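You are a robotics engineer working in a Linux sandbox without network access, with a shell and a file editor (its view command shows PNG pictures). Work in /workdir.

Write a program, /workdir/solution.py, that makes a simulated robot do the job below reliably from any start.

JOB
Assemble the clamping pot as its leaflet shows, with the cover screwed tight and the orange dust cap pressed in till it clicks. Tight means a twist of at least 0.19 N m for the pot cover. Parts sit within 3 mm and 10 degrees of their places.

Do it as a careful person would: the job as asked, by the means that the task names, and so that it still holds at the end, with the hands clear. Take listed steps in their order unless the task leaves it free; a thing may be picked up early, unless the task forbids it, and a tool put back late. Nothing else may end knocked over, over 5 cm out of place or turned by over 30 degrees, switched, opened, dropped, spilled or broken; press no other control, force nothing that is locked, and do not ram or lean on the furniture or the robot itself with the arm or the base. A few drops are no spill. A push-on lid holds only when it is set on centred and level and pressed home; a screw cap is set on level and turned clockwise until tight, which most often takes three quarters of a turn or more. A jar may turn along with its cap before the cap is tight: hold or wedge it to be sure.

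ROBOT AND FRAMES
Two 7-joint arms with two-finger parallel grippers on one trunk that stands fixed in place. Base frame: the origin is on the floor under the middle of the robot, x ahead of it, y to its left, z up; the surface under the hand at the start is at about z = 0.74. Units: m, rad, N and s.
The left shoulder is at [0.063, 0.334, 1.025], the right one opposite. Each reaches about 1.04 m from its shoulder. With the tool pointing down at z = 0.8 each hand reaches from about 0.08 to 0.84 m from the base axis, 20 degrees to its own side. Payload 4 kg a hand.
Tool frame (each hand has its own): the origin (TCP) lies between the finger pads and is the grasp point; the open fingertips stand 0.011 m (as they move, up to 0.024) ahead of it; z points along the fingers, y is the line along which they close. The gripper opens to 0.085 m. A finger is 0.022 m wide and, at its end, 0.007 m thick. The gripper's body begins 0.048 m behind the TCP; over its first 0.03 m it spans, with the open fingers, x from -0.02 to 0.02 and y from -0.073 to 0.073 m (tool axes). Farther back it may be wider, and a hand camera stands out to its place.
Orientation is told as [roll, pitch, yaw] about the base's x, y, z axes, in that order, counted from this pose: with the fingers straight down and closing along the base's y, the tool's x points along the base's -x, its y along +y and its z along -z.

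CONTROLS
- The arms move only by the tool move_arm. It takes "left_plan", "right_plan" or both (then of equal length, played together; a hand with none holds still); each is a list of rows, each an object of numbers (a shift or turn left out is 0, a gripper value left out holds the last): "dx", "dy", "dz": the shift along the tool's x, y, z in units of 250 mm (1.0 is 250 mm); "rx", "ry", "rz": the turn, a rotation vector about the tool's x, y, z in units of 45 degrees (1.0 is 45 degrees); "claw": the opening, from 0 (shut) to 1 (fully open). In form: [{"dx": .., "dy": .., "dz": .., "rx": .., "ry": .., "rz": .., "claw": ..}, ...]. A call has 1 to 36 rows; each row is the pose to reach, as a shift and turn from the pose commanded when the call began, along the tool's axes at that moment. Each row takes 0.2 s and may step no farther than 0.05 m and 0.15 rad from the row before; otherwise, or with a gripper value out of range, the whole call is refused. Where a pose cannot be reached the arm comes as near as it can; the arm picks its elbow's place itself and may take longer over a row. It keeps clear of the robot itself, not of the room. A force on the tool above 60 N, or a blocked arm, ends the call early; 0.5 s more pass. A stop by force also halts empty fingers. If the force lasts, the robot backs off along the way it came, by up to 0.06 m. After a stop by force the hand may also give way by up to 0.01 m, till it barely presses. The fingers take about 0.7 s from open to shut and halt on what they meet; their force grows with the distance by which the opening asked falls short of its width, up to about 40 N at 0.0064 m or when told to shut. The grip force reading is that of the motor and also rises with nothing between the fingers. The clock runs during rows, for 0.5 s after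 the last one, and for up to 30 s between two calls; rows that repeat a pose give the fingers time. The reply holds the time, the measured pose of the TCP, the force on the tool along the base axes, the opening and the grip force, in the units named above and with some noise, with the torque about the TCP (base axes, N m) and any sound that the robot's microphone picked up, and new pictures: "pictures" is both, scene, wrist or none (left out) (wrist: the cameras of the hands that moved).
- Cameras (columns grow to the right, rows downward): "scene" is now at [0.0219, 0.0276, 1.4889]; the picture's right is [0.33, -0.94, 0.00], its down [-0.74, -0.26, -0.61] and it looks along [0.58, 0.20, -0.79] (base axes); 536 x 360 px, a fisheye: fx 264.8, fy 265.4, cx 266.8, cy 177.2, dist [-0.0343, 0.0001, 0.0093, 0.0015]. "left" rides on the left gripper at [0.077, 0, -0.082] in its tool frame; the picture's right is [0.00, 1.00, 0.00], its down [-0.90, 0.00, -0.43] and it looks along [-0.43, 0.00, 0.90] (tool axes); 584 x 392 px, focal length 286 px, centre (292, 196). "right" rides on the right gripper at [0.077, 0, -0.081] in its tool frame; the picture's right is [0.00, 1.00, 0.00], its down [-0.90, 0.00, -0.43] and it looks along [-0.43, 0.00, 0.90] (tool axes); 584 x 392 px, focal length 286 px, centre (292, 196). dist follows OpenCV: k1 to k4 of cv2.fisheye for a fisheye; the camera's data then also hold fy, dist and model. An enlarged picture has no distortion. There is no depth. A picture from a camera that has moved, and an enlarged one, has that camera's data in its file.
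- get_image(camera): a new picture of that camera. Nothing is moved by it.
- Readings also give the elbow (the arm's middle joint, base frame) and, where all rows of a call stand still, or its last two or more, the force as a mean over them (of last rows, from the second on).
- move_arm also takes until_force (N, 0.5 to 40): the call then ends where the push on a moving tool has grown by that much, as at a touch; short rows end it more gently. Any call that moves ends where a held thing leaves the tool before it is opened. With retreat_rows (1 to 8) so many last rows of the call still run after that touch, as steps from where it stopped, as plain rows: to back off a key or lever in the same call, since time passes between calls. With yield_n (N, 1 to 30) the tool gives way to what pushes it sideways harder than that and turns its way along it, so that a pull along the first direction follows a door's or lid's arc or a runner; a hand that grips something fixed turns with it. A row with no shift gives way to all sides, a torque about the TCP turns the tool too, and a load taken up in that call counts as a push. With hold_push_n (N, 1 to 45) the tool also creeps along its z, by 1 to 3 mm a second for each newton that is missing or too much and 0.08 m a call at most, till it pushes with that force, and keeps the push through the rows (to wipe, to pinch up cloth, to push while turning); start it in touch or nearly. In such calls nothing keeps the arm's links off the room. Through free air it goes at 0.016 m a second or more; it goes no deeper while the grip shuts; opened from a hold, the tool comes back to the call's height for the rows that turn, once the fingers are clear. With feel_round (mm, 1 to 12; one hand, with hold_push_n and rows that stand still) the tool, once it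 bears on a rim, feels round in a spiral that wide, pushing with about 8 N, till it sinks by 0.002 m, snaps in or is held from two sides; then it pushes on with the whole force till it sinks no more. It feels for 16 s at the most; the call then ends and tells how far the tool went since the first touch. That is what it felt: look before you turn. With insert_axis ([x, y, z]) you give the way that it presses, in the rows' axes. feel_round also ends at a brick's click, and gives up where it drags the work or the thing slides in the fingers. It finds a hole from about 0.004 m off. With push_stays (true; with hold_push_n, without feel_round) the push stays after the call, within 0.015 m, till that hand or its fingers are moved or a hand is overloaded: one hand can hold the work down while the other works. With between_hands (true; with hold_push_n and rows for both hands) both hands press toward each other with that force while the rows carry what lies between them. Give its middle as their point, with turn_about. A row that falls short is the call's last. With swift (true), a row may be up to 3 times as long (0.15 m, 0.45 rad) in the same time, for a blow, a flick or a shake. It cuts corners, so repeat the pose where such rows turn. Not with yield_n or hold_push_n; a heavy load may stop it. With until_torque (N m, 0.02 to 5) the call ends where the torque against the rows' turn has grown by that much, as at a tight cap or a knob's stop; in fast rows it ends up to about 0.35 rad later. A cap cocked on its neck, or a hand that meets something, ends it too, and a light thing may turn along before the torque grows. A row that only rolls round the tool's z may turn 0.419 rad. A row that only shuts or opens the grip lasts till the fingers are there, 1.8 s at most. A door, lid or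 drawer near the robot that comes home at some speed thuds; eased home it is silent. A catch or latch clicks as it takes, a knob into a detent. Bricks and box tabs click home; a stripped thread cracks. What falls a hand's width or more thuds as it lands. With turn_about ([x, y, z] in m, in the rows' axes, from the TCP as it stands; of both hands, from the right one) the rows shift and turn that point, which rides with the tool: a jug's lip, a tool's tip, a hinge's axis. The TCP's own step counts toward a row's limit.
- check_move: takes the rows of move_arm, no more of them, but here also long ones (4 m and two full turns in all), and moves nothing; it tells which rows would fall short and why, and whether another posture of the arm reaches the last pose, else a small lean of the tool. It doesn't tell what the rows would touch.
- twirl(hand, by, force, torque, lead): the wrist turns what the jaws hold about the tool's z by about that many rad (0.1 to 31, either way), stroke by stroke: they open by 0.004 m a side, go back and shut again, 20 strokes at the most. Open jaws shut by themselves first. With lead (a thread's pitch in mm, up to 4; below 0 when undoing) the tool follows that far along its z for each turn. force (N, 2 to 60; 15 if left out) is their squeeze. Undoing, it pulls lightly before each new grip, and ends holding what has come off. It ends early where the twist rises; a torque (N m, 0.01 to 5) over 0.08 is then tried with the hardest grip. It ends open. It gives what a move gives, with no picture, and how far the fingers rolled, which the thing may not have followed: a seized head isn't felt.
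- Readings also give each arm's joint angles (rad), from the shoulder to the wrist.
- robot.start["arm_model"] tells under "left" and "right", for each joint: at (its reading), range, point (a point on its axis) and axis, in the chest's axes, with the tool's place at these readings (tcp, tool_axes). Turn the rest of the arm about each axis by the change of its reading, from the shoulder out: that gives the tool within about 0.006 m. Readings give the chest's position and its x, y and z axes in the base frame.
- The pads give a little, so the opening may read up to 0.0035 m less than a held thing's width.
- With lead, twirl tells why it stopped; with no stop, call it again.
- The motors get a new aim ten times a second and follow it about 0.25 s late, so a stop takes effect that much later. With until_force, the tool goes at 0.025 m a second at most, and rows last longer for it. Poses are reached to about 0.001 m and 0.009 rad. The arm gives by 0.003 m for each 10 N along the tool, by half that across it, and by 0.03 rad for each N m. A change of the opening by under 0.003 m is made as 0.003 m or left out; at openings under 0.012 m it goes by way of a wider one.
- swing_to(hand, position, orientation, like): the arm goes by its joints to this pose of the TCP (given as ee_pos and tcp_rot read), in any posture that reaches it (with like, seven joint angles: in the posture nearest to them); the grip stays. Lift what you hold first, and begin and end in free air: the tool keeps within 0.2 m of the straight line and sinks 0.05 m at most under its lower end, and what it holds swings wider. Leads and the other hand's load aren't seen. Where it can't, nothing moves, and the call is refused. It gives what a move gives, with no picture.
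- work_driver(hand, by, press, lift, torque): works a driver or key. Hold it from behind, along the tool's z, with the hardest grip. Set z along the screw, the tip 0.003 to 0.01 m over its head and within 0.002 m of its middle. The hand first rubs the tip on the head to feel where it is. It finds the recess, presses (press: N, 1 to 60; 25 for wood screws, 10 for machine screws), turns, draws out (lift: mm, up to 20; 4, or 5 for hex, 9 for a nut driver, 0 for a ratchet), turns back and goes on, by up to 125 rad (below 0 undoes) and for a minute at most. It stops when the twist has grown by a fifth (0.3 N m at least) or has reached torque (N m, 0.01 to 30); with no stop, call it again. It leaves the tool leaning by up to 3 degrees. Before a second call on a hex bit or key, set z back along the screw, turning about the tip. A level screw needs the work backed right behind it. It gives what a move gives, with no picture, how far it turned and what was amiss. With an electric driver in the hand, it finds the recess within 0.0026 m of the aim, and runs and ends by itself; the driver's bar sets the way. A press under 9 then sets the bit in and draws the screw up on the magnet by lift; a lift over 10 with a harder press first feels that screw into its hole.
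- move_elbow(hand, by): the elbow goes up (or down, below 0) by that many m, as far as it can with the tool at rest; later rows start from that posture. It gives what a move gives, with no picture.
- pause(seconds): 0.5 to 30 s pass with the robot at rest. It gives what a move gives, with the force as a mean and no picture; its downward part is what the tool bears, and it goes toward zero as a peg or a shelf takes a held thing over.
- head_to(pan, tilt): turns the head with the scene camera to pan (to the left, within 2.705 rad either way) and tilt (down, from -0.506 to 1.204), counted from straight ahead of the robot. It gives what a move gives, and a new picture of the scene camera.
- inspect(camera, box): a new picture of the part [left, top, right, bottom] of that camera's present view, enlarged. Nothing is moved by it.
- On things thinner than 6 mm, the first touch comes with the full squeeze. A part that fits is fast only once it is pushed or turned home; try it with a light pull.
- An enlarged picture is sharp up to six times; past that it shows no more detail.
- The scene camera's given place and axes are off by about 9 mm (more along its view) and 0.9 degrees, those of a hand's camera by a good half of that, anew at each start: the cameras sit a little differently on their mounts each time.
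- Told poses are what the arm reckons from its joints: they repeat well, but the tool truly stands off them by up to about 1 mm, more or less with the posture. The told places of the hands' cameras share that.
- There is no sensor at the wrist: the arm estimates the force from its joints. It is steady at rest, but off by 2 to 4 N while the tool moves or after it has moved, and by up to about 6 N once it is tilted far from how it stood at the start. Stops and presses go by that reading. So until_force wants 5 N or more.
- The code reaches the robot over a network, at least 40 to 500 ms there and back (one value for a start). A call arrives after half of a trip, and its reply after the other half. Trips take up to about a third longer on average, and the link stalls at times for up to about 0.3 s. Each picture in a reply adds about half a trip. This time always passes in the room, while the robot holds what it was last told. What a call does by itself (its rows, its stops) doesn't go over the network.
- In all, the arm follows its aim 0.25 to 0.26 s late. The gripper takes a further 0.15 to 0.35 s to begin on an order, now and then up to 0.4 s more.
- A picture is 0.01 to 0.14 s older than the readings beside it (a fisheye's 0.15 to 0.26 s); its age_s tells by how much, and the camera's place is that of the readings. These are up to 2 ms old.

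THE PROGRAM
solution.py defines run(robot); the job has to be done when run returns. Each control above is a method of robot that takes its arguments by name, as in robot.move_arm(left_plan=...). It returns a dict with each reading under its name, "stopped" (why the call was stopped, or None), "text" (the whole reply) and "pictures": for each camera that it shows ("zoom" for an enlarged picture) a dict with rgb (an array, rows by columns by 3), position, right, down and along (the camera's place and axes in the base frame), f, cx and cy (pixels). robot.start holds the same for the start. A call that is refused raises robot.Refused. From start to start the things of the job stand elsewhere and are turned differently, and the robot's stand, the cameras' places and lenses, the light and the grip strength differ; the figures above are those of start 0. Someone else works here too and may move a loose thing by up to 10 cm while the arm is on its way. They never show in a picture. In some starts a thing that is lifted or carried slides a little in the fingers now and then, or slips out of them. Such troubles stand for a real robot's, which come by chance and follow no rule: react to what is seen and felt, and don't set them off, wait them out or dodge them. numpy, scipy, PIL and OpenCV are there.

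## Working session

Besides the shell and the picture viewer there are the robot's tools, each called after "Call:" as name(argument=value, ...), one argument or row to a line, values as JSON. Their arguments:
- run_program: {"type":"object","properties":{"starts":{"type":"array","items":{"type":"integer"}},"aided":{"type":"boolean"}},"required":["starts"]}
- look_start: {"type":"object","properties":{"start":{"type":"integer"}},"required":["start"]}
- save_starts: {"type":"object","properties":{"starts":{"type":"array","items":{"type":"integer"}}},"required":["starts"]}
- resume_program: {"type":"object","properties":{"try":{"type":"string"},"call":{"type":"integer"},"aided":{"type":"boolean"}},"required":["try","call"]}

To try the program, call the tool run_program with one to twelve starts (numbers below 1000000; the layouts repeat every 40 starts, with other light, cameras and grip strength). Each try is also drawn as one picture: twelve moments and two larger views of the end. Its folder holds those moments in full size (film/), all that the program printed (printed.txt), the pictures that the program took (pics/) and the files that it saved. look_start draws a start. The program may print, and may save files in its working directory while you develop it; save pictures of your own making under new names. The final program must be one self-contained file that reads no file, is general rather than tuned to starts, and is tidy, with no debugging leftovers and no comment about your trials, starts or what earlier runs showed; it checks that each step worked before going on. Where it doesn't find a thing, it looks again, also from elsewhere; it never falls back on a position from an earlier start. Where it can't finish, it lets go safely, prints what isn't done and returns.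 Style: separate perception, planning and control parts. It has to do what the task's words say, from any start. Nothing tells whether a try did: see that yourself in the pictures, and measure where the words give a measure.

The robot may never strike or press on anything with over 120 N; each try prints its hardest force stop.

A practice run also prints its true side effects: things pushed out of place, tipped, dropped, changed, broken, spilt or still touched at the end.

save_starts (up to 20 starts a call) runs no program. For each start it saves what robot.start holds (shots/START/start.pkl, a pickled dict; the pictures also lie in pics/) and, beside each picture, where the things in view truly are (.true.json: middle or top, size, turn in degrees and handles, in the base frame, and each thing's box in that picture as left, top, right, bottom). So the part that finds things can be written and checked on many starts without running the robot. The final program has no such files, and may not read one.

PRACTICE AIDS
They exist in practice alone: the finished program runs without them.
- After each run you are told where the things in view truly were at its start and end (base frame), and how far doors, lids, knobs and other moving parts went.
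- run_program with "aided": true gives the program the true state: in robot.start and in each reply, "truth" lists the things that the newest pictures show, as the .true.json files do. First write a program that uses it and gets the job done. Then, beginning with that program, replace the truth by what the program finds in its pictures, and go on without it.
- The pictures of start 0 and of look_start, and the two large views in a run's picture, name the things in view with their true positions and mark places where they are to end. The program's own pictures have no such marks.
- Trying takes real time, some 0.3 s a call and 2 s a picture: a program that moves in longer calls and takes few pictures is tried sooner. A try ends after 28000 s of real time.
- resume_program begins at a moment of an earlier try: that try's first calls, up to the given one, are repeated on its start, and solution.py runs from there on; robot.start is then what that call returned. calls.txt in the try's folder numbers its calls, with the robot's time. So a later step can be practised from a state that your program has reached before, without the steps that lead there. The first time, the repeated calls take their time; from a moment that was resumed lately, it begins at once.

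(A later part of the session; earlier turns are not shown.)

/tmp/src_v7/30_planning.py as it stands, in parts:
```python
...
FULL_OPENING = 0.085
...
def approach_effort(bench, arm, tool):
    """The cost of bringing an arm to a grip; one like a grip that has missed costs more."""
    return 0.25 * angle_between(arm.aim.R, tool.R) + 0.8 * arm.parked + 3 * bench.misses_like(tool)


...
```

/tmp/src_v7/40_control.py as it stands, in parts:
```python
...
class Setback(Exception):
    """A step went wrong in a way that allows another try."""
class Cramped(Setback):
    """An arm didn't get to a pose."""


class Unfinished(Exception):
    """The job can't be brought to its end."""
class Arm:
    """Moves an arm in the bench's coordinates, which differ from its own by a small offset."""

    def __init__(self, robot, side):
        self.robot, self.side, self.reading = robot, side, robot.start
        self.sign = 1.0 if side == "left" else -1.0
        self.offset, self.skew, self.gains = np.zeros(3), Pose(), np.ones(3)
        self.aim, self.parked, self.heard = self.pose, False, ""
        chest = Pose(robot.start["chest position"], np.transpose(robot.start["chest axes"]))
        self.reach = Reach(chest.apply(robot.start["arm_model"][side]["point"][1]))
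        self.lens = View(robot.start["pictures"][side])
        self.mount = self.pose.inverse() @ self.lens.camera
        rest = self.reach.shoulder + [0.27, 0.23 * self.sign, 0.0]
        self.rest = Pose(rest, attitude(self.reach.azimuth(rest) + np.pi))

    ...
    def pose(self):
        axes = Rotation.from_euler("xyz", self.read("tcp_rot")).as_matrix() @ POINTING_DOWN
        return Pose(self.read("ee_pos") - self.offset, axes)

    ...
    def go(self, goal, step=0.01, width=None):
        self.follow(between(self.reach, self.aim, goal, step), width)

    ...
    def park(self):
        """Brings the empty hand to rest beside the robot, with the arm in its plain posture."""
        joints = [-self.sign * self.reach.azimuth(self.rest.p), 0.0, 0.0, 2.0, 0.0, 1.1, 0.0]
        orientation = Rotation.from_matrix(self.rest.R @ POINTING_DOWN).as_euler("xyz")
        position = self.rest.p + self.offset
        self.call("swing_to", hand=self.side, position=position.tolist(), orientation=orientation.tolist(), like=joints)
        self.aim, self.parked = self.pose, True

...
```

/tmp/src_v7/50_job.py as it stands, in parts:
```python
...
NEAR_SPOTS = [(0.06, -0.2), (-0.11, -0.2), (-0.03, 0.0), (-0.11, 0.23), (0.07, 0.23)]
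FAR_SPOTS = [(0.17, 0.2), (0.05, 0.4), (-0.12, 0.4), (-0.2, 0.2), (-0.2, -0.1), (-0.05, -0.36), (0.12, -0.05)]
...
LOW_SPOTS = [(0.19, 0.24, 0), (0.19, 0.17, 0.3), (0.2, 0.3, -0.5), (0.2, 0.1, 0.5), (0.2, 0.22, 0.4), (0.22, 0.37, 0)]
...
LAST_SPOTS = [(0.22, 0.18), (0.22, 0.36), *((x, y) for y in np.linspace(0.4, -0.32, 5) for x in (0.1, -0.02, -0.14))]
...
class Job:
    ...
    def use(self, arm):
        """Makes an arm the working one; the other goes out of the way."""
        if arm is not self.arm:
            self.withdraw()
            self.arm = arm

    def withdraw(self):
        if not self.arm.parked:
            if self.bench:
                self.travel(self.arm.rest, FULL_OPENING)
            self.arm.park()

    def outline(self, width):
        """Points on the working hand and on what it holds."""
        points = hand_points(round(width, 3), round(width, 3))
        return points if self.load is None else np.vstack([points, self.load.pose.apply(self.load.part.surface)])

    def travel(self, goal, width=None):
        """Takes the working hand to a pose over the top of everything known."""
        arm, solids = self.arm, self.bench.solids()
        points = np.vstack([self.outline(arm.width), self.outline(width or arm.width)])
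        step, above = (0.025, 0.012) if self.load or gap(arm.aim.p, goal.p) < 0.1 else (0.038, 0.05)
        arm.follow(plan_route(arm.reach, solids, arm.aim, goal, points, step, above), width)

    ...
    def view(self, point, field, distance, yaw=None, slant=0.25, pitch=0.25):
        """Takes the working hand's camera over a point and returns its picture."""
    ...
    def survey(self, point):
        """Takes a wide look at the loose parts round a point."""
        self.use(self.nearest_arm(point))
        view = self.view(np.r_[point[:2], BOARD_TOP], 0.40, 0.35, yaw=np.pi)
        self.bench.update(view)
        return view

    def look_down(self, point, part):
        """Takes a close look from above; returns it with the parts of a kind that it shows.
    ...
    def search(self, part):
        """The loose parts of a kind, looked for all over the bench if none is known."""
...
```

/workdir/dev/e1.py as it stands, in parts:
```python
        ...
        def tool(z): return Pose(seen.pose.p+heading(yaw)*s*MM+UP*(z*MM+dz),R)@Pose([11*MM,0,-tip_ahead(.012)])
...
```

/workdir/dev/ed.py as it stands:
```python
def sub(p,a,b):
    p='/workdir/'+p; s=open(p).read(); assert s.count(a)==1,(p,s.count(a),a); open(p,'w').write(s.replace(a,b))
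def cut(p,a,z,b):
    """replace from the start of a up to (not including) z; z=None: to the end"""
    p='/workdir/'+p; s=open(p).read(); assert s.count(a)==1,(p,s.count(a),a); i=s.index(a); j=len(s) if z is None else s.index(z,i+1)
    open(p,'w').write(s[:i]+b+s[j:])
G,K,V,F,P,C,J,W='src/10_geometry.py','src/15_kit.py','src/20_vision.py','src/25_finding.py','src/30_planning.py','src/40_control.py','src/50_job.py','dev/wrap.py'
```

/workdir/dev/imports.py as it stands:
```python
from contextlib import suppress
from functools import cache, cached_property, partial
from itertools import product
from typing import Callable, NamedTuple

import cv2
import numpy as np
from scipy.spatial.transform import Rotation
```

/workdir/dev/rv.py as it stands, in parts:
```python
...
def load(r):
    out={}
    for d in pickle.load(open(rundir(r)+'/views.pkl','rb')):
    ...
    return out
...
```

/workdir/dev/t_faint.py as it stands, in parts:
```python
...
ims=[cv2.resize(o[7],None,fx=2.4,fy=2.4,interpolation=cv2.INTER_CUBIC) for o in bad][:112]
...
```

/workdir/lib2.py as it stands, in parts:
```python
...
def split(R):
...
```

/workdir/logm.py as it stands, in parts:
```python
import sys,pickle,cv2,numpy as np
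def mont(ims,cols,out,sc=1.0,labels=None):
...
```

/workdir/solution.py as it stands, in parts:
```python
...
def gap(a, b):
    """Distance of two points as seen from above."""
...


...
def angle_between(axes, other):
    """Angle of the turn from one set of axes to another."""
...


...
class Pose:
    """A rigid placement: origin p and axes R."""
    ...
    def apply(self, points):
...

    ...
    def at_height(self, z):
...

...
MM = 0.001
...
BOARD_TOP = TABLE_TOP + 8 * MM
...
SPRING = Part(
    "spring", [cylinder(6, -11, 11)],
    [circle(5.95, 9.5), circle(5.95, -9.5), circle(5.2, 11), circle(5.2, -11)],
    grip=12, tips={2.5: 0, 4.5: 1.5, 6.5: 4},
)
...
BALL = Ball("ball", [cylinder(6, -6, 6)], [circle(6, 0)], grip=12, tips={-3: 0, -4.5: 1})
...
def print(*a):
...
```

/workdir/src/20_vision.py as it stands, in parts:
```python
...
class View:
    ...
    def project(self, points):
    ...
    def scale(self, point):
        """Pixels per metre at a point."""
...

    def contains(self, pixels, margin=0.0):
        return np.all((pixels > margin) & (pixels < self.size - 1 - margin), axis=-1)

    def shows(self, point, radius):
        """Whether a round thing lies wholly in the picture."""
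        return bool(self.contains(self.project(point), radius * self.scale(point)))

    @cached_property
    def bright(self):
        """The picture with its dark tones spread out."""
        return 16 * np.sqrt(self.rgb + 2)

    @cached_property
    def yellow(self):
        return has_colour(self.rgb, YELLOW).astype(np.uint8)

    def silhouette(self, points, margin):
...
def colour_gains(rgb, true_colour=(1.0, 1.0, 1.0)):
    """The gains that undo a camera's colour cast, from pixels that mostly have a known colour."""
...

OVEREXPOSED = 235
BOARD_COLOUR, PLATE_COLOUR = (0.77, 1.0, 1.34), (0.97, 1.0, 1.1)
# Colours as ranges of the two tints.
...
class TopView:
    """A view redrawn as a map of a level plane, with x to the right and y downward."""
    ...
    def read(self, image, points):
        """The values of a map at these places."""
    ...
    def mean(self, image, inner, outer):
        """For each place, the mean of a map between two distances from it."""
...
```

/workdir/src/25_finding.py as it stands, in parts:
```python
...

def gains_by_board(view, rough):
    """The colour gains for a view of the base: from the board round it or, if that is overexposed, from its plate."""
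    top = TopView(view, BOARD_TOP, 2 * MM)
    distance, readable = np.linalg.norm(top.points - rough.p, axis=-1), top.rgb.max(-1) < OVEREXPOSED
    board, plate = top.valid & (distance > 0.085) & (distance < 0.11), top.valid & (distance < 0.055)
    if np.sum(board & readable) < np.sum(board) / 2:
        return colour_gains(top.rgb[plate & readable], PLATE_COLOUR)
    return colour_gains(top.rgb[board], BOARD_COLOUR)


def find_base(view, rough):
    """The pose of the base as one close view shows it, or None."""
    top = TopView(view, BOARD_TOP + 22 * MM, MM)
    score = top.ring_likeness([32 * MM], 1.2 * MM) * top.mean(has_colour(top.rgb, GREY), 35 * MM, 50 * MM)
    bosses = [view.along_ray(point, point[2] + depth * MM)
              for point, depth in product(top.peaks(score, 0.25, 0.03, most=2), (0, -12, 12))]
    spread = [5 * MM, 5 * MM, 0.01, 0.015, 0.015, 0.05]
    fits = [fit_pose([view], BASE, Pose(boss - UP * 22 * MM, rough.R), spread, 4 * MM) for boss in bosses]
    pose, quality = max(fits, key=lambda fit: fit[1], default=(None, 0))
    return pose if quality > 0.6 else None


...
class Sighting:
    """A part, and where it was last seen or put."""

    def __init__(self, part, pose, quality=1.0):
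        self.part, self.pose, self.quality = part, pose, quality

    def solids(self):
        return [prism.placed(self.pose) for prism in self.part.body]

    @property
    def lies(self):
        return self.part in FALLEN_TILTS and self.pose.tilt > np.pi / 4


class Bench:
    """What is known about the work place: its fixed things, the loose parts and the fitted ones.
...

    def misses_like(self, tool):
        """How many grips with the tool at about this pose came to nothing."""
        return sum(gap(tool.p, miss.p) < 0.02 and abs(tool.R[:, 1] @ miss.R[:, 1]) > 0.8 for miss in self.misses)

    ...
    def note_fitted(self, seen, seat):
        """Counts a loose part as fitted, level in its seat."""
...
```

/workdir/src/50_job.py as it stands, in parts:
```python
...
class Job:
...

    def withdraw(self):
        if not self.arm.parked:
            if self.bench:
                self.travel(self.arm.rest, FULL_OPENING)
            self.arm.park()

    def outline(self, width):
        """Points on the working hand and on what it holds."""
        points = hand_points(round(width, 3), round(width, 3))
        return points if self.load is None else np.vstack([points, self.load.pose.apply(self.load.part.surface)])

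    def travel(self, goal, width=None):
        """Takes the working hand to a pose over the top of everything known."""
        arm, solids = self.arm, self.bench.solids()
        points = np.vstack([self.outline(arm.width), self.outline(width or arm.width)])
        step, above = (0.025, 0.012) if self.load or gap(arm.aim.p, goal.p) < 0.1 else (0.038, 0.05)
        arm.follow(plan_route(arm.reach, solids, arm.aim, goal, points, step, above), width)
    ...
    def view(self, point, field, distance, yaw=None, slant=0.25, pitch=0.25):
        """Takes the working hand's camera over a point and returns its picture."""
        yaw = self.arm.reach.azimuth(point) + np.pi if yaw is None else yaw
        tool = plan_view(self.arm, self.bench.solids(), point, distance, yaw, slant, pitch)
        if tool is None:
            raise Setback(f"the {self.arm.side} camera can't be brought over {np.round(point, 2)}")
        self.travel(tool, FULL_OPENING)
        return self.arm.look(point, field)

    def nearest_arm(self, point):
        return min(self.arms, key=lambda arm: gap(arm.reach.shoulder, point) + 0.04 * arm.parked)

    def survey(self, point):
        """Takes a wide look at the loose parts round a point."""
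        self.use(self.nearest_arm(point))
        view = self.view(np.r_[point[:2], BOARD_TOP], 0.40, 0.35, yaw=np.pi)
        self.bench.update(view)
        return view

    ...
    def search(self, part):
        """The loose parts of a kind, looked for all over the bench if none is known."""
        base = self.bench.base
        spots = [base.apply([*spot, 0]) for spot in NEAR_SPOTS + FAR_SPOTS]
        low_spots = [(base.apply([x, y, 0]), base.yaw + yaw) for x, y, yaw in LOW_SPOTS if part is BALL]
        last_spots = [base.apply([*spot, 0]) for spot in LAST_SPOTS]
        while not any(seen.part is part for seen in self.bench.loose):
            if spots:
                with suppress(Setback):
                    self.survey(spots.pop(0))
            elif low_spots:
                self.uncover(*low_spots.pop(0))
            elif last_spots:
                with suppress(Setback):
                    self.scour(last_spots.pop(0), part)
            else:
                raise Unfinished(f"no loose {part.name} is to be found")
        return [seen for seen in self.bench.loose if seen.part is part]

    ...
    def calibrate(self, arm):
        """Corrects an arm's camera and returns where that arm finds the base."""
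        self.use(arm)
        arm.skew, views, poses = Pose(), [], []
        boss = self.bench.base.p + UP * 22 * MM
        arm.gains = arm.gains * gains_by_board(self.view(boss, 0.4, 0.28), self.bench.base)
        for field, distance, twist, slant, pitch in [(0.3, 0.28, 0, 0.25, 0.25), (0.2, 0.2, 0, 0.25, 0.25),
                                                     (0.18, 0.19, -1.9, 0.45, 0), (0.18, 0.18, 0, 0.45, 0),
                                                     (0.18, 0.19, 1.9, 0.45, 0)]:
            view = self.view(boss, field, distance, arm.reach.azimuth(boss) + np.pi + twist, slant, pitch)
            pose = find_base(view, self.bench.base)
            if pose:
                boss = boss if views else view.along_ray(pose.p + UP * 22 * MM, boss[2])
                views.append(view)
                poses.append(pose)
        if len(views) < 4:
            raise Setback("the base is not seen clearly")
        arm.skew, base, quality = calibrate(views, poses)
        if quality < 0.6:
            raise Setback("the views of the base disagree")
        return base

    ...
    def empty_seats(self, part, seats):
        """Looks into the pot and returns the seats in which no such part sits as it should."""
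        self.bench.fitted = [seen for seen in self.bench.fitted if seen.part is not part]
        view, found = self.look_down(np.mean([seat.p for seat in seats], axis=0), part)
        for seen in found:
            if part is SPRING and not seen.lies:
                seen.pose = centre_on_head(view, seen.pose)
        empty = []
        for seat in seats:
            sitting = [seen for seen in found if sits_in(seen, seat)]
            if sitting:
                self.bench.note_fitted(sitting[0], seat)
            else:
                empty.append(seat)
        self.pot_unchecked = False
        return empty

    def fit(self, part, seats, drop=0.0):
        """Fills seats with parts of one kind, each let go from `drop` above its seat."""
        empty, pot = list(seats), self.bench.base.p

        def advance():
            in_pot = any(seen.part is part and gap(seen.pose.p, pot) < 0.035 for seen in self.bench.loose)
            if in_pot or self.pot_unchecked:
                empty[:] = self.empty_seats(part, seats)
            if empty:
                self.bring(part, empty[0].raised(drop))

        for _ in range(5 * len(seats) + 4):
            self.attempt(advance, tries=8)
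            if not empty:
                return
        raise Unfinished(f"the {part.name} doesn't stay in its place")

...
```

```bash
cd /workdir && grep -v -E 'feel|fingers [0-9]|home|park' runs/095_start443/log.txt | cut -c1-190 | awk '$1<595' | head -90; cat > dev/t_443c.py <<'E'
exec(open('/workdir/dev/rv.py').read().split("if __name__")[0])
V=load('95_443'); P=np.array([.582,.181,.754]); ims=[];lab=[]
for k,v in V.items():
    if v.shows(P,.01) and k<300:
        s=v.scale(P)*.03; ims.append(cv2.resize(cv2.getRectSubPix(np.uint8(v.rgb[...,::-1]),(int(2*s),)*2,tuple(map(float,v.project(P)))),(200,200),interpolation=cv2.INTER_CUBIC)); lab.append('%d %s'%(k,v.d['side']))
mont(ims,7,'/workdir/v/a.png',1.0,lab)
E
python dev/t_443c.py
```

```text
  47.2 #15 cal 5 [2.1, -0.6, -3.8] [0.1, 6.3, -18.6] [600.7, -130.3, 748.0] t0 y1 yaw 0.0212 q0.97
  53.8 #17   see cov[45.3,-278.1,35.3] q0.9 dus[-37.3,-254,12.4] q0.7 bal[40.7,-49,17] q0.5
  58.7 #19   see dus[-36.9,-249.9,10.6]t6 q0.7
  63.8 #21   see spr[79.6,80,11] q0.5 spr[-44,84.2,11] q0.6 bal[79.9,114.1,6] q0.8 bal[-126.2,104.2,6] q0.6
 101.0 #35 cal 4 [0.8, 0.4, -0.6] [-2.1, -3.0, 4.4] [601.5, -131.2, 748.0] t0 y-0 yaw -0.0045 q0.75
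 105.9 #37   see pis[-73.6,273.5,20.3]t6 q0.4 spr[-42.4,84.8,11] q0.5
 110.5 #39   see spr[104,360,-2]t90 q0.2 spr[127,326,-2]t90 q0.2 spr[129,352,-2]t90 q0.1 spr[80,80,11] q0.4 spr[92,334,11] q0.3 spr[-43,88,11] q0.4 spr[16,347,3] q0.5 spr[94,203,11] q0.4
 110.5 #39 board yaw 0.0042 offset [0.7, -0.9, 0.0]
 110.5 #39 >> Done: find the base on its board.
 125.3 #43   see spr[81.1,77.8,10.8] q1.0 bal[82.4,111.7,6] q0.9
 129.9 #45   measure spring [81.2, 77.5, 11.0] t0 y1 d [0.1, -0.3, 0.2] q1.00 
 129.9 #45 MOVE spring right final merit -0.4 open 22 pick [81.2, 77.5, 38.0] t0 y20 place [14.9, 15.1, 51.0] t0 y40
 148.3 #55   inhand d [0.2, 0.4, 0.0] rot 0.0 q0.89  
 174.4 #68   see spr[15.1,16.2,24] q0.6
 174.4 #68   empty 3
 178.4 #70   see spr[-42,85.1,10.8] q1.0
 182.9 #72   measure spring [-42.0, 84.9, 11.0] t0 y0 d [0.0, -0.2, 0.2] q1.00 
 182.9 #72 MOVE spring right final merit -0.3 open 22 pick [-42.0, 84.9, 38.0] t0 y30 place [-15.1, 14.9, 51.0] t0 y-40
 197.3 #79   inhand d [0.1, -0.3, 0.0] rot 0.0 q0.89  
 222.5 #91   see spr[-14.9,15,24] q1.0 spr[15.3,16.6,24] q0.6
 222.5 #91   empty 2
 227.1 #93   see spr[95.1,203.9,10.8] q1.0
 231.8 #95   measure spring [95.4, 203.4, 11.0] t0 y1 d [0.2, -0.5, 0.2] q1.00 
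 231.8 #95 MOVE spring right final merit -1.7 open 22 pick [92.2, 201.5, 37.8] t9 y30 place [-17.7, -17.4, 50.8] t9 y40
 251.3 #105   inhand d [-0.1, 0.2, -0.0] rot 0.0 q0.94  
 277.2 #118   see spr[-15.1,15.1,23.9] q1.0 spr[-14.9,-14.5,24] q1.0 spr[15,16.6,24] q0.6
 277.2 #118   empty 1
 289.6 #122   see cag[110.8,338.4,4.1]t12 q0.9
 293.9 #124   see cag[109.8,338.3,7.4]t11 q0.7 spr[14.8,348.4,3] q1.0
 293.9 #124    ! the spring is no longer where it was q [0.23, 0.55, -0.02, 1.3, 0.08, 1.05, -0.28] at [640.0, 203.0, 999.0]
 293.9 #124 >> Setback: the spring is no longer where it was
 299.2 #126   see spr[15.4,348.2,3] q1.0
 299.2 #126   clutter [37, 53, 54]
 303.7 #128   measure spring [15.3, 348.3, 3.0] t0 y2 d [-0.1, 0.1, 0.0] q1.00 
 303.7 #128 MOVE spring left final merit -1.8 open 22 pick [14.6, 348.5, 30.2] t9 y-10 place [14.5, -14.5, 51.2] t9 y-40
 324.6 #138   inhand d [0.1, -0.4, 0.0] rot 0.0 q0.91  
 348.7 #150   see spr[14.9,-14.9,24] q0.7 spr[-14.4,15.1,24] q0.7 spr[-15,-14.2,23.9] q0.9 spr[15.7,16.3,24] q0.5
 348.7 #150   empty 0
 348.7 #150 >> Done: put the four springs into the base.
 363.7 #154   see pis[-71.9,275.2,8.6] q1.0
 367.9 #156   measure piston [-71.6, 275.0, 8.5] t0 y0 d [0.3, -0.2, -0.1] q0.96 
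 367.9 #156 MOVE piston right final merit -0.1 open 71 pick [-71.6, 275.0, 22.4] t0 y50 place [-0.0, -0.0, 57.4] t0 y40
 388.2 #166   inhand d [-0.1, 0.2, -0.0] rot 0.0 q0.96  
 403.2 #173   see pis[0.1,0.5,43.8] q1.0
 403.2 #173   empty 0
 403.2 #173 >> Done: put the piston on the post.
 415.1 #177   see cag[110.9,338.1,4.3]t12 q0.8
 419.7 #179   measure cage [110.9, 338.3, 4.2] t14 y78 d [-0.0, 0.2, -0.1] q0.95 
 419.7 #179 MOVE cage left final merit -1.2 open 73 pick [110.2, 340.7, 20.5] t9 y20 place [-1.6, 2.4, 67.8] t9 y-57
 441.9 #189   inhand d [0.2, -0.6, -0.0] rot 0.0 q0.91  
 457.4 #197   see cag[0.9,-0.4,52.5] q0.9
 457.4 #197   empty 0
 457.4 #197 >> Done: put the cage on the piston.
 472.1 #201   see bal[83.1,111.8,6] q0.9
 477.0 #203   measure ball [83.1, 111.6, 6.0] t0 y-1 d [0.1, -0.2, 0.0] q0.92 
 477.0 #203 MOVE ball right final merit -1.7 open 22 pick [83.1, 111.6, 27.5] t0 y10 place [21.0, -0.2, 82.5] t0 y10
 493.0 #211   inhand d [-0.3, 0.0, -0.0] rot 0.0 q0.87  
 505.8 #217   see bal[21.8,0.9,56] q0.8
 505.8 #217   empty 2
 510.2 #219   see cov[45.5,-277.8,35.6] q0.9 dus[-37.1,-253.8,12.3] q0.7 bal[41,-49.1,18] q0.5
 515.1 #221   see 
 519.6 #223   see 
 519.6 #223    ! the ball is no longer where it was q [0.26, 0.44, -0.1, 1.47, 0.15, 1.0, -0.41] at [588.0, -178.0, 1001.0]
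 519.6 #223 >> Setback: the ball is no longer where it was
 524.4 #225   see cov[45.3,-277.8,35.5] q0.9 dus[-36.9,-253.5,13.2] q0.7 bal[40.9,-49,18] q0.5
 529.1 #227   see 
 533.7 #229   see 
 533.7 #229    ! the ball is no longer where it was q [0.28, 0.44, -0.06, 1.47, 0.13, 0.99, -0.39] at [587.0, -179.0, 1001.0]
 533.7 #229 >> Setback: the ball is no longer where it was
 538.2 #231   see cov[45.5,-277.9,35.6] q0.9 dus[-37.3,-253.9,12.1] q0.7
 543.1 #233   see dus[-37.2,-249.9,11.3] q0.7
 548.2 #235   see bal[-126.1,104.3,6] q0.6
 552.9 #237   see bal[-123,106.3,6] q0.8
 557.3 #239   measure ball [-122.9, 106.0, 6.0] t0 y0 d [0.1, -0.3, 0.0] q0.95 
 557.3 #239 MOVE ball right final merit -1.0 open 22 pick [-122.9, 106.0, 27.5] t0 y40 place [-9.4, 16.9, 82.5] t0 y40
 576.4 #249   inhand d [-0.0, 0.2, -0.0] rot 0.0 q0.92  
 592.5 #257   see bal[-10.4,17.4,56] q0.7 bal[21.5,0.4,56] q0.8
 592.5 #257   empty 1
```

View /workdir/v/a.png

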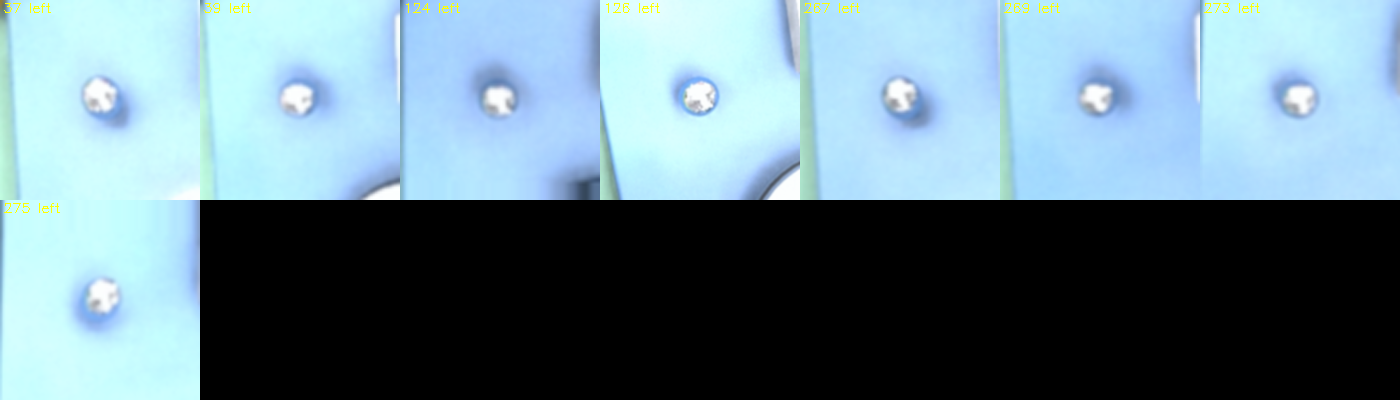

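```bash
cd /workdir && python - <<'E'
exec(open('dev/ed.py').read())
V,F,P,C,J='src/20_vision.py','src/25_finding.py','src/30_planning.py','src/40_control.py','src/50_job.py'
sub(V,'OVEREXPOSED = 235\n','')
sub(V,'''    @cached_property
    def bright(self):''','''    @property
    def overexposed(self):
        return bool(np.median(self.rgb) > 150)

    @cached_property
    def bright(self):''')
cut(F,'def gains_by_board','def find_base','''def gains_by_board(view, rough):
    """The colour gains for a view of the base: from the board round it or, if that is overexposed, from its plate."""
    top = TopView(view, BOARD_TOP, 2 * MM)
    distance = np.linalg.norm(top.points - rough.p, axis=-1)
    if view.overexposed:
        return colour_gains(top.rgb[top.valid & (distance < 0.055) & (top.rgb.max(-1) < 235)], PLATE_COLOUR)
    return colour_gains(top.rgb[top.valid & (distance > 0.085) & (distance < 0.11)], BOARD_COLOUR)


''')
sub(P,'''    """The cost of bringing an arm to a grip; one like a grip that has missed costs more."""
    return 0.25 * angle_between(arm.aim.R, tool.R) + 0.8 * arm.parked + 3 * bench.misses_like(tool)
''','''    """The cost of bringing an arm to a grip; one like a grip that has missed costs more, as does a dazzled camera."""
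    return 0.25 * angle_between(arm.aim.R, tool.R) + 0.8 * arm.parked + 3 * bench.misses_like(tool) + 6 * arm.dazzled
''')
sub(C,'''        self.offset, self.skew, self.gains = np.zeros(3), Pose(), np.ones(3)
''','''        self.offset, self.skew, self.gains, self.dazzled = np.zeros(3), Pose(), np.ones(3), False
''')
sub(C,'''    """An arm didn't get to a pose."""''','''    """An arm didn't or can't get to a pose."""''')
cut(J,'    def withdraw(self):','    def outline(','''    def withdraw(self):
        """Parks the working arm. One that falls short on the way comes free by its joints, from high up."""
        arm = self.arm
        if arm.parked:
            return
        try:
            if self.bench:
                self.travel(arm.rest, FULL_OPENING)
        except Cramped:
            with suppress(Cramped):
                arm.go(arm.aim.at_height(max(arm.aim.p[2], arm.rest.p[2])))
            if arm.pose.p[2] < arm.rest.p[2] - 0.07:
                raise
        arm.park()

''')
sub(J,'''            raise Setback(f"the {self.arm.side} camera can't be brought over''','''            raise Cramped(f"the {self.arm.side} camera can't be brought over''')
sub(J,'''        return min(self.arms, key=lambda arm: gap(arm.reach.shoulder, point) + 0.04 * arm.parked)
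''','''        """The arm to look at a point; one with a dazzled camera counts as being far from it."""
        return min(self.arms, key=lambda arm: max(gap(arm.reach.shoulder, point), arm.dazzled * 0.95) + 0.04 * arm.parked)
''')
cut(J,'''        spots = [base.apply([*spot, 0]) for spot in NEAR_SPOTS + FAR_SPOTS]''','''        return [seen for seen in self.bench.loose if seen.part is part]''','''        looks = [
            *(partial(self.survey, base.apply([*spot, 0])) for spot in NEAR_SPOTS + FAR_SPOTS),
            *(partial(self.uncover, base.apply([x, y, 0]), base.yaw + yaw) for x, y, yaw in LOW_SPOTS if part is BALL),
            *(partial(self.scour, base.apply([*spot, 0]), part) for spot in LAST_SPOTS),
        ]
        while not any(seen.part is part for seen in self.bench.loose):
            if not looks:
                raise Unfinished(f"no loose {part.name} is to be found")
            try:
                looks.pop(0)()
            except Cramped:
                self.withdraw()
''')
sub(J,'''        arm.gains = arm.gains * gains_by_board(self.view(boss, 0.4, 0.28), self.bench.base)
''','''        wide = self.view(boss, 0.4, 0.28)
        arm.gains, arm.dazzled = arm.gains * gains_by_board(wide, self.bench.base), wide.overexposed
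''')
E
./build.sh final; awk 'length>120' solution.py; sed -n '/^def plan_route/,$p' src/30_planning.py; sed -n '/^def between/,/^def /p' src/30_planning.py | head -30
```

```text
2173 solution.py
        return min(self.arms, key=lambda arm: max(gap(arm.reach.shoulder, point), arm.dazzled * 0.95) + 0.04 * arm.parked)
def plan_route(reach, solids, start, goal, points, step, above):
    """Poses along a low way from start to goal, on which the points stay well above all solids.

    The way bends towards the robot where it would else have to climb.
    """
    options = []
    for bend in (0, 0.06, 0.12, 0.18):
        corners = [start, start.shifted([-bend, 0, 0]), goal.shifted([-bend, 0, 0]), goal] if bend else [start, goal]
        way = [start] + [pose for a, b in zip(corners, corners[1:]) for pose in between(reach, a, b, step)]
        needed = np.maximum(least_heights(solids, way, points, 0.01 + step / 2, above), min(start.p[2], goal.p[2]))
        climb = max(needed.max() - max(start.p[2], goal.p[2]) - 0.04, 0)
        needed[[0, -1]] = np.maximum(needed[[0, -1]], [start.p[2], goal.p[2]])
        rows = np.arange(len(way))
        heights = (needed - 0.7 * step * abs(rows - rows[:, None])).max(1)
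        options.append((climb + bend / 10, [pose.at_height(z) for pose, z in zip(way, heights)]))
        if not climb:
            break
    way = min(options, key=lambda option: option[0])[1]
    return between(reach, start, way[0], step / 2) + way + between(reach, way[-1], goal, step / 2)
def between(reach, start, goal, step):
    """Poses from start to goal at most `step` apart, turning the way round that the wrist allows."""
    (lean, yaw), (lean_to, yaw_to) = lean_and_yaw(start.R), lean_and_yaw(goal.R)

    def line(spin):
        swing = abs(spin) + np.linalg.norm(lean_to - lean)
        count = int(np.ceil(max(np.linalg.norm(goal.p - start.p) / step, swing / 0.14, 1)))
        return [
            Pose((1 - k) * start.p + k * goal.p, turn((1 - k) * lean + k * lean_to) @ attitude(yaw + k * spin))
            for k in np.arange(1, count + 1) / count
        ]

    spin = wrap(yaw_to - yaw)
    roll = np.unwrap([reach.posture(pose)[3] for pose in [start] + line(spin)])[-1]
    return line(spin + wrap(roll) - roll)


def least_heights(solids, tools, points, aside, above):
```

```bash
cd /workdir && python - <<'E'
exec(open('dev/ed.py').read())
V,F,P,C,J='src/20_vision.py','src/25_finding.py','src/30_planning.py','src/40_control.py','src/50_job.py'
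sub(P,'''    """The cost of bringing an arm to a grip; one like a grip that has missed costs more, as does a dazzled camera."""
    return 0.25 * angle_between(arm.aim.R, tool.R) + 0.8 * arm.parked + 3 * bench.misses_like(tool) + 6 * arm.dazzled
''','''    """The cost of bringing an arm to a grip; it grows with poor sight, and where such a grip has missed."""
    risk = 6 * arm.poor_sight + 3 * bench.misses_like(tool)
    return 0.25 * angle_between(arm.aim.R, tool.R) + 0.8 * arm.parked + risk
''')
sub(C,'''self.gains, self.dazzled = np.zeros(3), Pose(), np.ones(3), False''','''self.gains, self.poor_sight = np.zeros(3), Pose(), np.ones(3), True''')
sub(C,'''    """Moves an arm in the bench's coordinates, which differ from its own by a small offset."""
''','''    """Moves an arm in the bench's coordinates, which differ from its own by a small offset.

    It has `poor_sight` until its camera is calibrated, and for good if that is overexposed.
    """
''')
cut(J,'''        """The arm to look at a point;''','''    def survey(''','''        """The arm to look at a point; one with poor sight only where the other is too far from it."""
        return min(
            self.arms, key=lambda arm: max(gap(arm.reach.shoulder, point), 0.95 * arm.poor_sight) + 0.04 * arm.parked
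        )

''')
sub(J,'arm.gains, arm.dazzled =','arm.gains, arm.poor_sight =')
E
./build.sh final; awk 'length>120' solution.py; grep -n dazzled solution.py; ./build.sh
```

```text
2179 solution.py
2261 solution.py
```

Call:
run_program(
  starts=[443,431],
)

```text
start 443: the program ran to its end; ended at 701 s after 295 calls; force stops 0; side effects: none; picture: runs/096_start443/film.png
truly, at the start (base frame, m): die spring middle [0.615, 0.218, 0.751], turned -34.0 degrees; die spring middle [0.695, 0.074, 0.759], turned -116.0 degrees; die spring middle [0.558, -0.045, 0.759], turned 50.0 degrees; die spring middle [0.681, -0.052, 0.759], turned 170.0 degrees; pot piston middle [0.528, 0.145, 0.756], turned 103.0 degrees; ball cage middle [0.711, 0.208, 0.752], turned 109.0 degrees; steel ball middle [0.582, 0.181, 0.754], turned -174.0 degrees; steel ball middle [0.477, -0.024, 0.754], turned 120.0 degrees; steel ball middle [0.683, -0.018, 0.754], turned -61.0 degrees; pot cover middle [0.644, -0.407, 0.783], turned -11.0 degrees; dust cap middle [0.562, -0.381, 0.759], turned 123.0 degrees; clamping pot base middle [0.6, -0.13, 0.772], turned -90.0 degrees; pot kit board middle [0.57, -0.13, 0.75], turned -90.0 degrees; leaflet middle [0.874, -0.295, 0.873], turned -93.0 degrees; sliding jaw middle [0.66, 0.378, 0.751], turned 92.0 degrees
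truly, at the end (base frame, m): die spring middle [0.585, -0.144, 0.772], turned -33.0 degrees; die spring middle [0.585, -0.116, 0.772], turned 175.0 degrees; die spring middle [0.616, -0.115, 0.772], turned 59.0 degrees; pot piston middle [0.6, -0.13, 0.791], turned 93.0 degrees; ball cage middle [0.601, -0.131, 0.799], turned 31.0 degrees; steel ball middle [0.582, 0.181, 0.754], turned -174.0 degrees; steel ball middle [0.477, -0.024, 0.754], turned 120.0 degrees; pot cover middle [0.644, -0.407, 0.783], turned -11.0 degrees; dust cap middle [0.562, -0.381, 0.759], turned 123.0 degrees; fixed jaw middle [0.66, 0.442, 0.751], turned 92.0 degrees
Setback: the spring doesn't look as it did from above; Setback: the spring is no longer where it was; Not done: put the cage on the piston; put the three balls into the cage; screw the cover tight; press the dust

start 431: the program ran to its end; ended at 837 s after 386 calls; force stops 0; side effects: none; picture: runs/096_start431/film.png
truly, at the start (base frame, m): die spring middle [0.587, 0.061, 0.759], turned 28.0 degrees; die spring middle [0.835, 0.189, 0.751], turned 32.0 degrees; die spring middle [0.584, 0.165, 0.759], turned 17.0 degrees; die spring middle [0.719, 0.227, 0.759], turned -83.0 degrees; pot piston middle [0.76, 0.285, 0.753], turned 122.0 degrees; ball cage middle [0.662, 0.029, 0.753], turned 128.0 degrees; steel ball middle [0.635, 0.09, 0.754], turned 174.0 degrees; steel ball middle [0.831, 0.102, 0.746], turned -122.0 degrees; steel ball middle [0.757, 0.145, 0.766], turned -37.0 degrees; pot cover middle [0.756, -0.2, 0.783], turned 114.0 degrees; dust cap middle [0.533, -0.286, 0.759], turned 33.0 degrees; pot kit board middle [0.67, -0.08, 0.75], turned -90.0 degrees;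 clamping pot base middle [0.7, -0.08, 0.772], turned -90.0 degrees
truly, at the end (base frame, m): die spring middle [0.716, -0.065, 0.772], turned 27.0 degrees; die spring middle [0.686, -0.095, 0.772], turned 41.0 degrees; die spring middle [0.685, -0.065, 0.772], turned -63.0 degrees; die spring middle [0.715, -0.095, 0.772], turned 156.0 degrees; pot piston middle [0.7, -0.08, 0.791], turned 41.0 degrees; ball cage middle [0.7, -0.08, 0.799], turned 149.0 degrees; steel ball middle [0.72, -0.08, 0.804], turned 163.0 degrees; steel ball middle [0.69, -0.062, 0.804], turned -133.0 degrees; steel ball middle [0.689, -0.098, 0.804], turned -50.0 degrees; pot cover middle [0.7, -0.08, 0.795], turned 114.0 degrees; dust cap middle [0.7, -0.08, 0.835], turned 34.0 degrees
clean
```

```bash
cd /workdir && grep -v -E 'feel|fingers [0-9]|home' runs/096_start443/log.txt | cut -c1-200 | awk '$1>430' | head -48; grep -E 'MOVE|cal ' runs/096_start431/log.txt | cut -c1-130;  python - <<'E'
exec(open('/workdir/dev/rv.py').read().split("if __name__")[0])
V=load('96_443'); P=np.array([.6,-.13,.8]); ims=[];lab=[]
for k,v in V.items():
    if v.shows(P,.02) and k>180:
        s=v.scale(P)*.05; ims.append(cv2.resize(cv2.getRectSubPix(np.uint8(v.rgb[...,::-1]),(int(2*s),)*2,tuple(map(float,v.project(P)))),(260,260),interpolation=cv2.INTER_CUBIC)); lab.append('%d %s'%(k,v.d['side']))
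mont(ims[:10],5,'/workdir/v/a.png',1.0,lab[:10])
E
```

```text
 436.5 #186   see spr[-16,13.8,23.9] q1.0 spr[-15.5,-15.2,24] q1.0 spr[14.8,-15,24] q0.9 spr[15.3,15.9,24] q0.6
 436.5 #186   empty 0
 436.5 #186 >> Done: put the four springs into the base.
 441.4 #188   see pis[-71.9,274.3,8.7] q1.0
 445.7 #190   measure piston [-71.8, 274.2, 8.5] t0 y-1 d [0.1, -0.1, -0.2] q0.97 
 445.7 #190 MOVE piston right final merit -0.1 open 71 pick [-71.8, 274.2, 22.4] t0 y50 place [-0.0, 0.0, 57.4] t0 y40
 466.0 #200   inhand d [0.1, 0.1, -0.0] rot 0.0 q0.93  
 484.6 #209   see pis[-0,0,44] q1.0
 484.6 #209   empty 0
 484.6 #209 >> Done: put the piston on the post.
 497.4 #211 park right [-0.68, 0.14, 0.05, 1.77, -0.01, 1.23, 0.03]
 502.3 #213   see cag[110.9,338,4.4]t12 q0.9
 509.6 #215   measure cage [110.9, 338.2, 4.2] t14 y78 d [-0.0, 0.2, -0.2] q1.00 
 509.6 #215 MOVE cage left final merit -7.2 open 73 pick [110.2, 340.7, 20.6] t9 y20 place [-1.6, 2.4, 67.8] t9 y-57
 531.3 #225   inhand d [0.3, -0.7, 0.0] rot 0.0 q0.89  
 546.6 #233   see 
 546.6 #233   empty 1
 555.1 #235 park left [-0.52, 0.15, 0.22, 1.77, -0.03, 1.23, 0.04]
 559.1 #237   see cov[44.7,-278,35.6] q0.9 dus[-37.4,-253,13.6] q0.7
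 563.9 #239   see dus[-37.3,-250.2,11.2]t6 q0.8
 569.0 #241   see spr[-10.2,-19.6,52]t90 q0.2 spr[22.1,-4.7,52]t90 q0.3 spr[-22.9,-3.3,52]t90 q0.2 bal[81.1,113.1,6] q0.8 bal[-125.5,104.6,6] q0.8
 575.8 #243   see bal[-122,104.2,6] q0.7 bal[-19.3,311.8,6] q0.7
 580.2 #245   see bal[84.2,111.1,6] q0.7 bal[-19.8,308.9,6] q0.8
 584.1 #247   see bal[83.4,109.3,6] q0.7
 588.6 #249   see bal[-17.2,308.9,6] q0.8
 593.2 #251   see bal[-17.3,311.2,6] q0.8
 597.7 #253   see bal[-122.6,106.1,6] q0.7
 602.5 #255   see 
 607.5 #257   see cov[43.5,-276,34.8] q0.9 dus[-39.1,-251.3,11] q0.7
 613.1 #259   see bal[80.5,111,6] q0.7
 618.1 #261   see 
 622.3 #263   see 
 626.6 #265   see bal[-17.3,308.5,6] q0.8
 631.0 #267   see bal[-17.1,310,6] q0.7
 635.3 #269   see 
 640.1 #271   see bal[84.2,110.8,6] q0.6 bal[-19.7,308.6,6] q0.7
 644.0 #273   see bal[84,112.7,6] q0.6 bal[-19.8,310.3,6] q0.7 bal[-122.4,103,6] q0.8
 647.9 #275   see bal[-122,105.3,6] q0.8
 652.6 #277   see bal[81.7,111.2,6] q0.6
 657.0 #279   see spr[-5.9,-21.8,52]t90 q0.2 spr[17,-16.9,52]t90 q0.3 spr[19.1,-0.7,52]t90 q0.4 bal[-125.1,104.5,6] q0.6 bal[81.9,113.3,6] q0.7
 664.0 #281   see bal[-124.5,105.7,6] q0.9
 669.0 #283   see cov[45.7,-278.6,35.5] q0.9
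 673.8 #285   see cov[46,-276.8,35.9] q0.9 dus[-36.6,-251.3,13.8] q0.7 spr[-12.3,18.4,51.9]t90 q0.2
 678.8 #287   see dus[-37,-249.8,13.3] q0.7
 684.2 #289   see cov[43.3,-278.3,34.6] q0.8
 689.0 #291   see cov[43.8,-276.6,35.2] q0.9 dus[-38.7,-252.1,11.8] q0.7
 693.5 #293   see dus[-38.9,-250.4,12.4] q0.7
 693.5 #293 >> Not done: put the cage on the piston; put the three balls into the cage; screw the cover tight; press the dust cap in (no loose cage is to be found).
  40.5 #15 cal 5 [2.2, -0.5, 1.8] [0.5, -6.8, 3.2] [699.1, -80.1, 748.0] t0 y0 yaw 0.0018 q0.97
  84.5 #35 cal 4 [0.8, 0.6, -9.3] [8.7, 2.4, 4.0] [698.8, -78.7, 748.0] t0 y0 yaw 0.0018 q0.85
 108.1 #45 MOVE spring right final merit -1.2 open 22 pick [-115.8, 138.8, 37.8] t9 y40 place [12.2, 12.6, 50.8] t9 y40
 146.9 #70 MOVE spring right final merit -1.4 open 22 pick [-118.7, 242.4, 37.8] t9 y40 place [-17.8, 17.4, 50.8] t9 y-40
 211.0 #98 MOVE spring left aside merit -8.2 open 22 pick [127.5, 270.0, 29.0] t17 y-10 place [-137.2, 181.2, 37.0] t17 y-10
 253.4 #121 MOVE spring right final merit -0.2 open 22 pick [-130.6, 180.3, 38.0] t0 y40 place [-15.0, -15.0, 51.0] t0 y50
 302.7 #144 MOVE spring right aside merit -4.3 open 22 pick [8.6, 302.5, 35.5] t34 y20 place [-140.7, 183.9, 35.5] t34 y-20
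 335.0 #164 MOVE spring right final merit -1.0 open 22 pick [-130.2, 179.4, 38.0] t0 y40 place [15.0, -15.0, 51.0] t0 y-40
 389.6 #194 MOVE piston left aside merit -7.1 open 71 pick [60.2, 367.0, 18.4] t7 y80 place [-130.0, 180.0, 22.4] t0 y-0
 424.6 #213 MOVE piston right final merit -0.6 open 71 pick [-130.7, 179.9, 22.4] t0 y40 place [0.0, 0.0, 57.4] t0 y40
 458.3 #235 MOVE cage right final merit -1.3 open 73 pick [-37.8, 108.9, 22.0] t0 y30 place [-0.0, 0.0, 68.0] t0 y52
 493.0 #257 MOVE ball right final merit -4.5 open 22 pick [-61.6, 172.6, 28.5] t9 y40 place [23.4, 1.9, 83.5] t9 y30
 540.6 #277 MOVE ball right final merit -9.1 open 22 pick [124.1, 180.4, 19.8] t34 y10 place [-17.6, 17.4, 84.3] t34 y-0
 591.6 #299 MOVE ball right final merit -5.6 open 22 pick [54.2, 223.2, 40.6] t26 y30 place [-13.8, -18.6, 85.1] t26 y20
 623.0 #319 MOVE cover right final merit -0.9 open 66 pick [52.8, -120.4, 79.1] t9 y10 place [-3.1, -0.5, 96.1] t9 y10
 782.2 #357 MOVE dust cap right final merit -0.8 open 37 pick [-167.2, -205.8, 37.8] t0 y10 place [0.0, 0.0, 113.3] t0 y10
```

View /workdir/v/a.png

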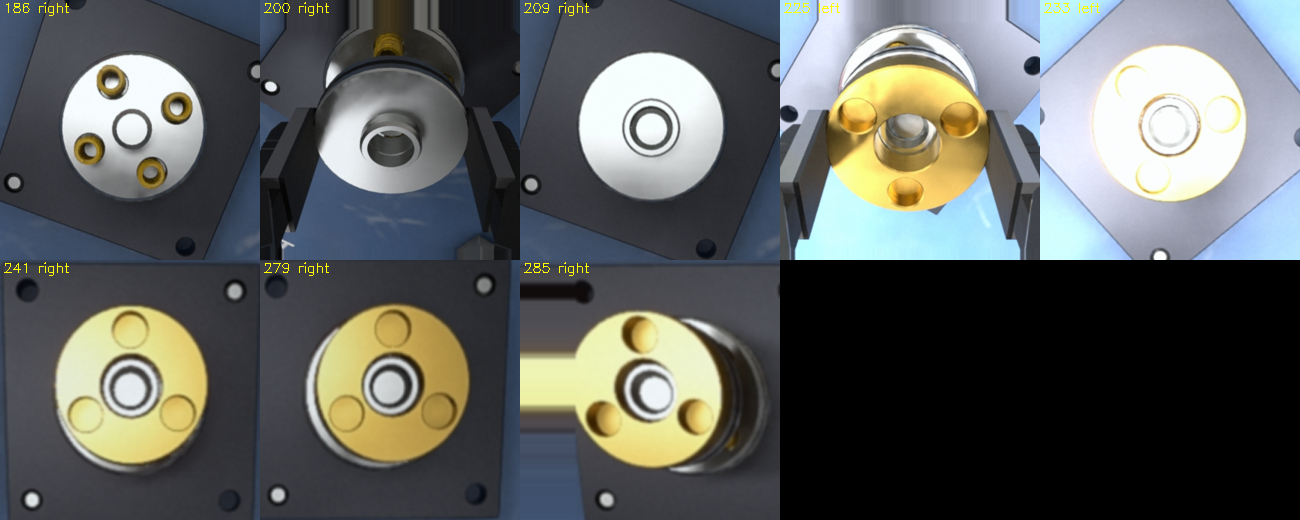

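```bash
cd /workdir && python - <<'E'
exec(open('dev/ed.py').read())
V,F,P,C,J='src/20_vision.py','src/25_finding.py','src/30_planning.py','src/40_control.py','src/50_job.py'
sub(F,'''    def misses_like(self, tool):''','''    def count_in_pot(self, part, sightings):
        """How many of these sightings show such a part in the pot, seated or not."""
        return sum(seen.part is part and gap(seen.pose.p, self.base.p) < 0.035 for seen in sightings)

    def misses_like(self, tool):''')
cut(J,'''        """Looks into the pot and returns the seats''','''        for seen in found:
            if part is SPRING and not seen.lies:''','''        """Looks into the pot and returns the seats in which no such part sits as it should.

        If fewer show than were put in, it looks again, with the other hand's camera if that sees well.
        """
        bench, middle = self.bench, np.mean([seat.p for seat in seats], axis=0)
        put_in = bench.count_in_pot(part, bench.loose + bench.fitted)
        bench.fitted = [seen for seen in bench.fitted if seen.part is not part]
        view, found = self.look_down(middle, part)
        if bench.count_in_pot(part, found) < put_in:
            self.use(min(self.arms, key=lambda arm: (arm.poor_sight, arm is self.arm)))
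            view, found = self.look_down(middle, part)
''')
sub(J,'''                self.bench.note_fitted(sitting[0], seat)''','''                bench.note_fitted(sitting[0], seat)''')
sub(J,'''        empty, pot = list(seats), self.bench.base.p
''','''        empty = list(seats)
''')
sub(J,'''            in_pot = any(seen.part is part and gap(seen.pose.p, pot) < 0.035 for seen in self.bench.loose)
            if in_pot or self.pot_unchecked:
''','''            if self.bench.count_in_pot(part, self.bench.loose) or self.pot_unchecked:
''')
E
./build.sh final; awk 'length>120' solution.py; ./build.sh; sed -n '/def empty_seats/,/def fit_springs/p' src/50_job.py
python - <<'E'
import glob,re
# how often a pot check showed no gain after a final move, in the logged runs
n=bad=0; ex=[]
for f in sorted(glob.glob('/workdir/runs/0[5-8]*/log.txt')):
    L=open(f).read().split('\n'); last=None; put=False
    for i,l in enumerate(L):
        if 'MOVE' in l: put=' final ' in l; part=l.split('MOVE ')[1].split()[0]
        if 'Setback' in l: put=False
        if 'Done' in l: last=None
        m=re.search(r'empty (\d)',l)
        if m:
            e=int(m.group(1)); full={'spring':4,'ball':3}.get(part,1); before=full if last is None else last
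            if put:
                n+=1
                if e>=before: bad+=1; ex.append((f.split('/')[-2],part,L[i-1][:150]))
            last=e; put=False
print(n,bad)
for e in ex[-16:]: print(*e)
E
```

```text
2190 solution.py
2272 solution.py
    def empty_seats(self, part, seats):
        """Looks into the pot and returns the seats in which no such part sits as it should.

        If fewer show than were put in, it looks again, with the other hand's camera if that sees well.
        """
        bench, middle = self.bench, np.mean([seat.p for seat in seats], axis=0)
        put_in = bench.count_in_pot(part, bench.loose + bench.fitted)
        bench.fitted = [seen for seen in bench.fitted if seen.part is not part]
        view, found = self.look_down(middle, part)
        if bench.count_in_pot(part, found) < put_in:
            self.use(min(self.arms, key=lambda arm: (arm.poor_sight, arm is self.arm)))
            view, found = self.look_down(middle, part)
        for seen in found:
            if part is SPRING and not seen.lies:
                seen.pose = centre_on_head(view, seen.pose)
        empty = []
        for seat in seats:
            sitting = [seen for seen in found if sits_in(seen, seat)]
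            if sitting:
                bench.note_fitted(sitting[0], seat)
            else:
                empty.append(seat)
        self.pot_unchecked = False
        return empty

    def fit(self, part, seats, drop=0.0):
        """Fills seats with parts of one kind, each let go from `drop` above its seat."""
        empty = list(seats)

        def advance():
            if self.bench.count_in_pot(part, self.bench.loose) or self.pot_unchecked:
                empty[:] = self.empty_seats(part, seats)
            if empty:
                self.bring(part, empty[0].raised(drop))

        for _ in range(5 * len(seats) + 4):
            self.attempt(advance, tries=8)
            if not empty:
                return
        raise Unfinished(f"the {part.name} doesn't stay in its place")

    def fit_springs(self):
1364 4
051_start5 piston  292.6 #158   see pis[0.2,-0.2,43.9] q1.0
051_start5 cage  327.6 #181   see cag[0.6,-0.6,51.7] q1.0
063_start409 spring  137.9 #68   see spr[16.5,17.4,24] q0.5
063_start409 spring  180.2 #96   see spr[16.7,17,24] q0.5
```

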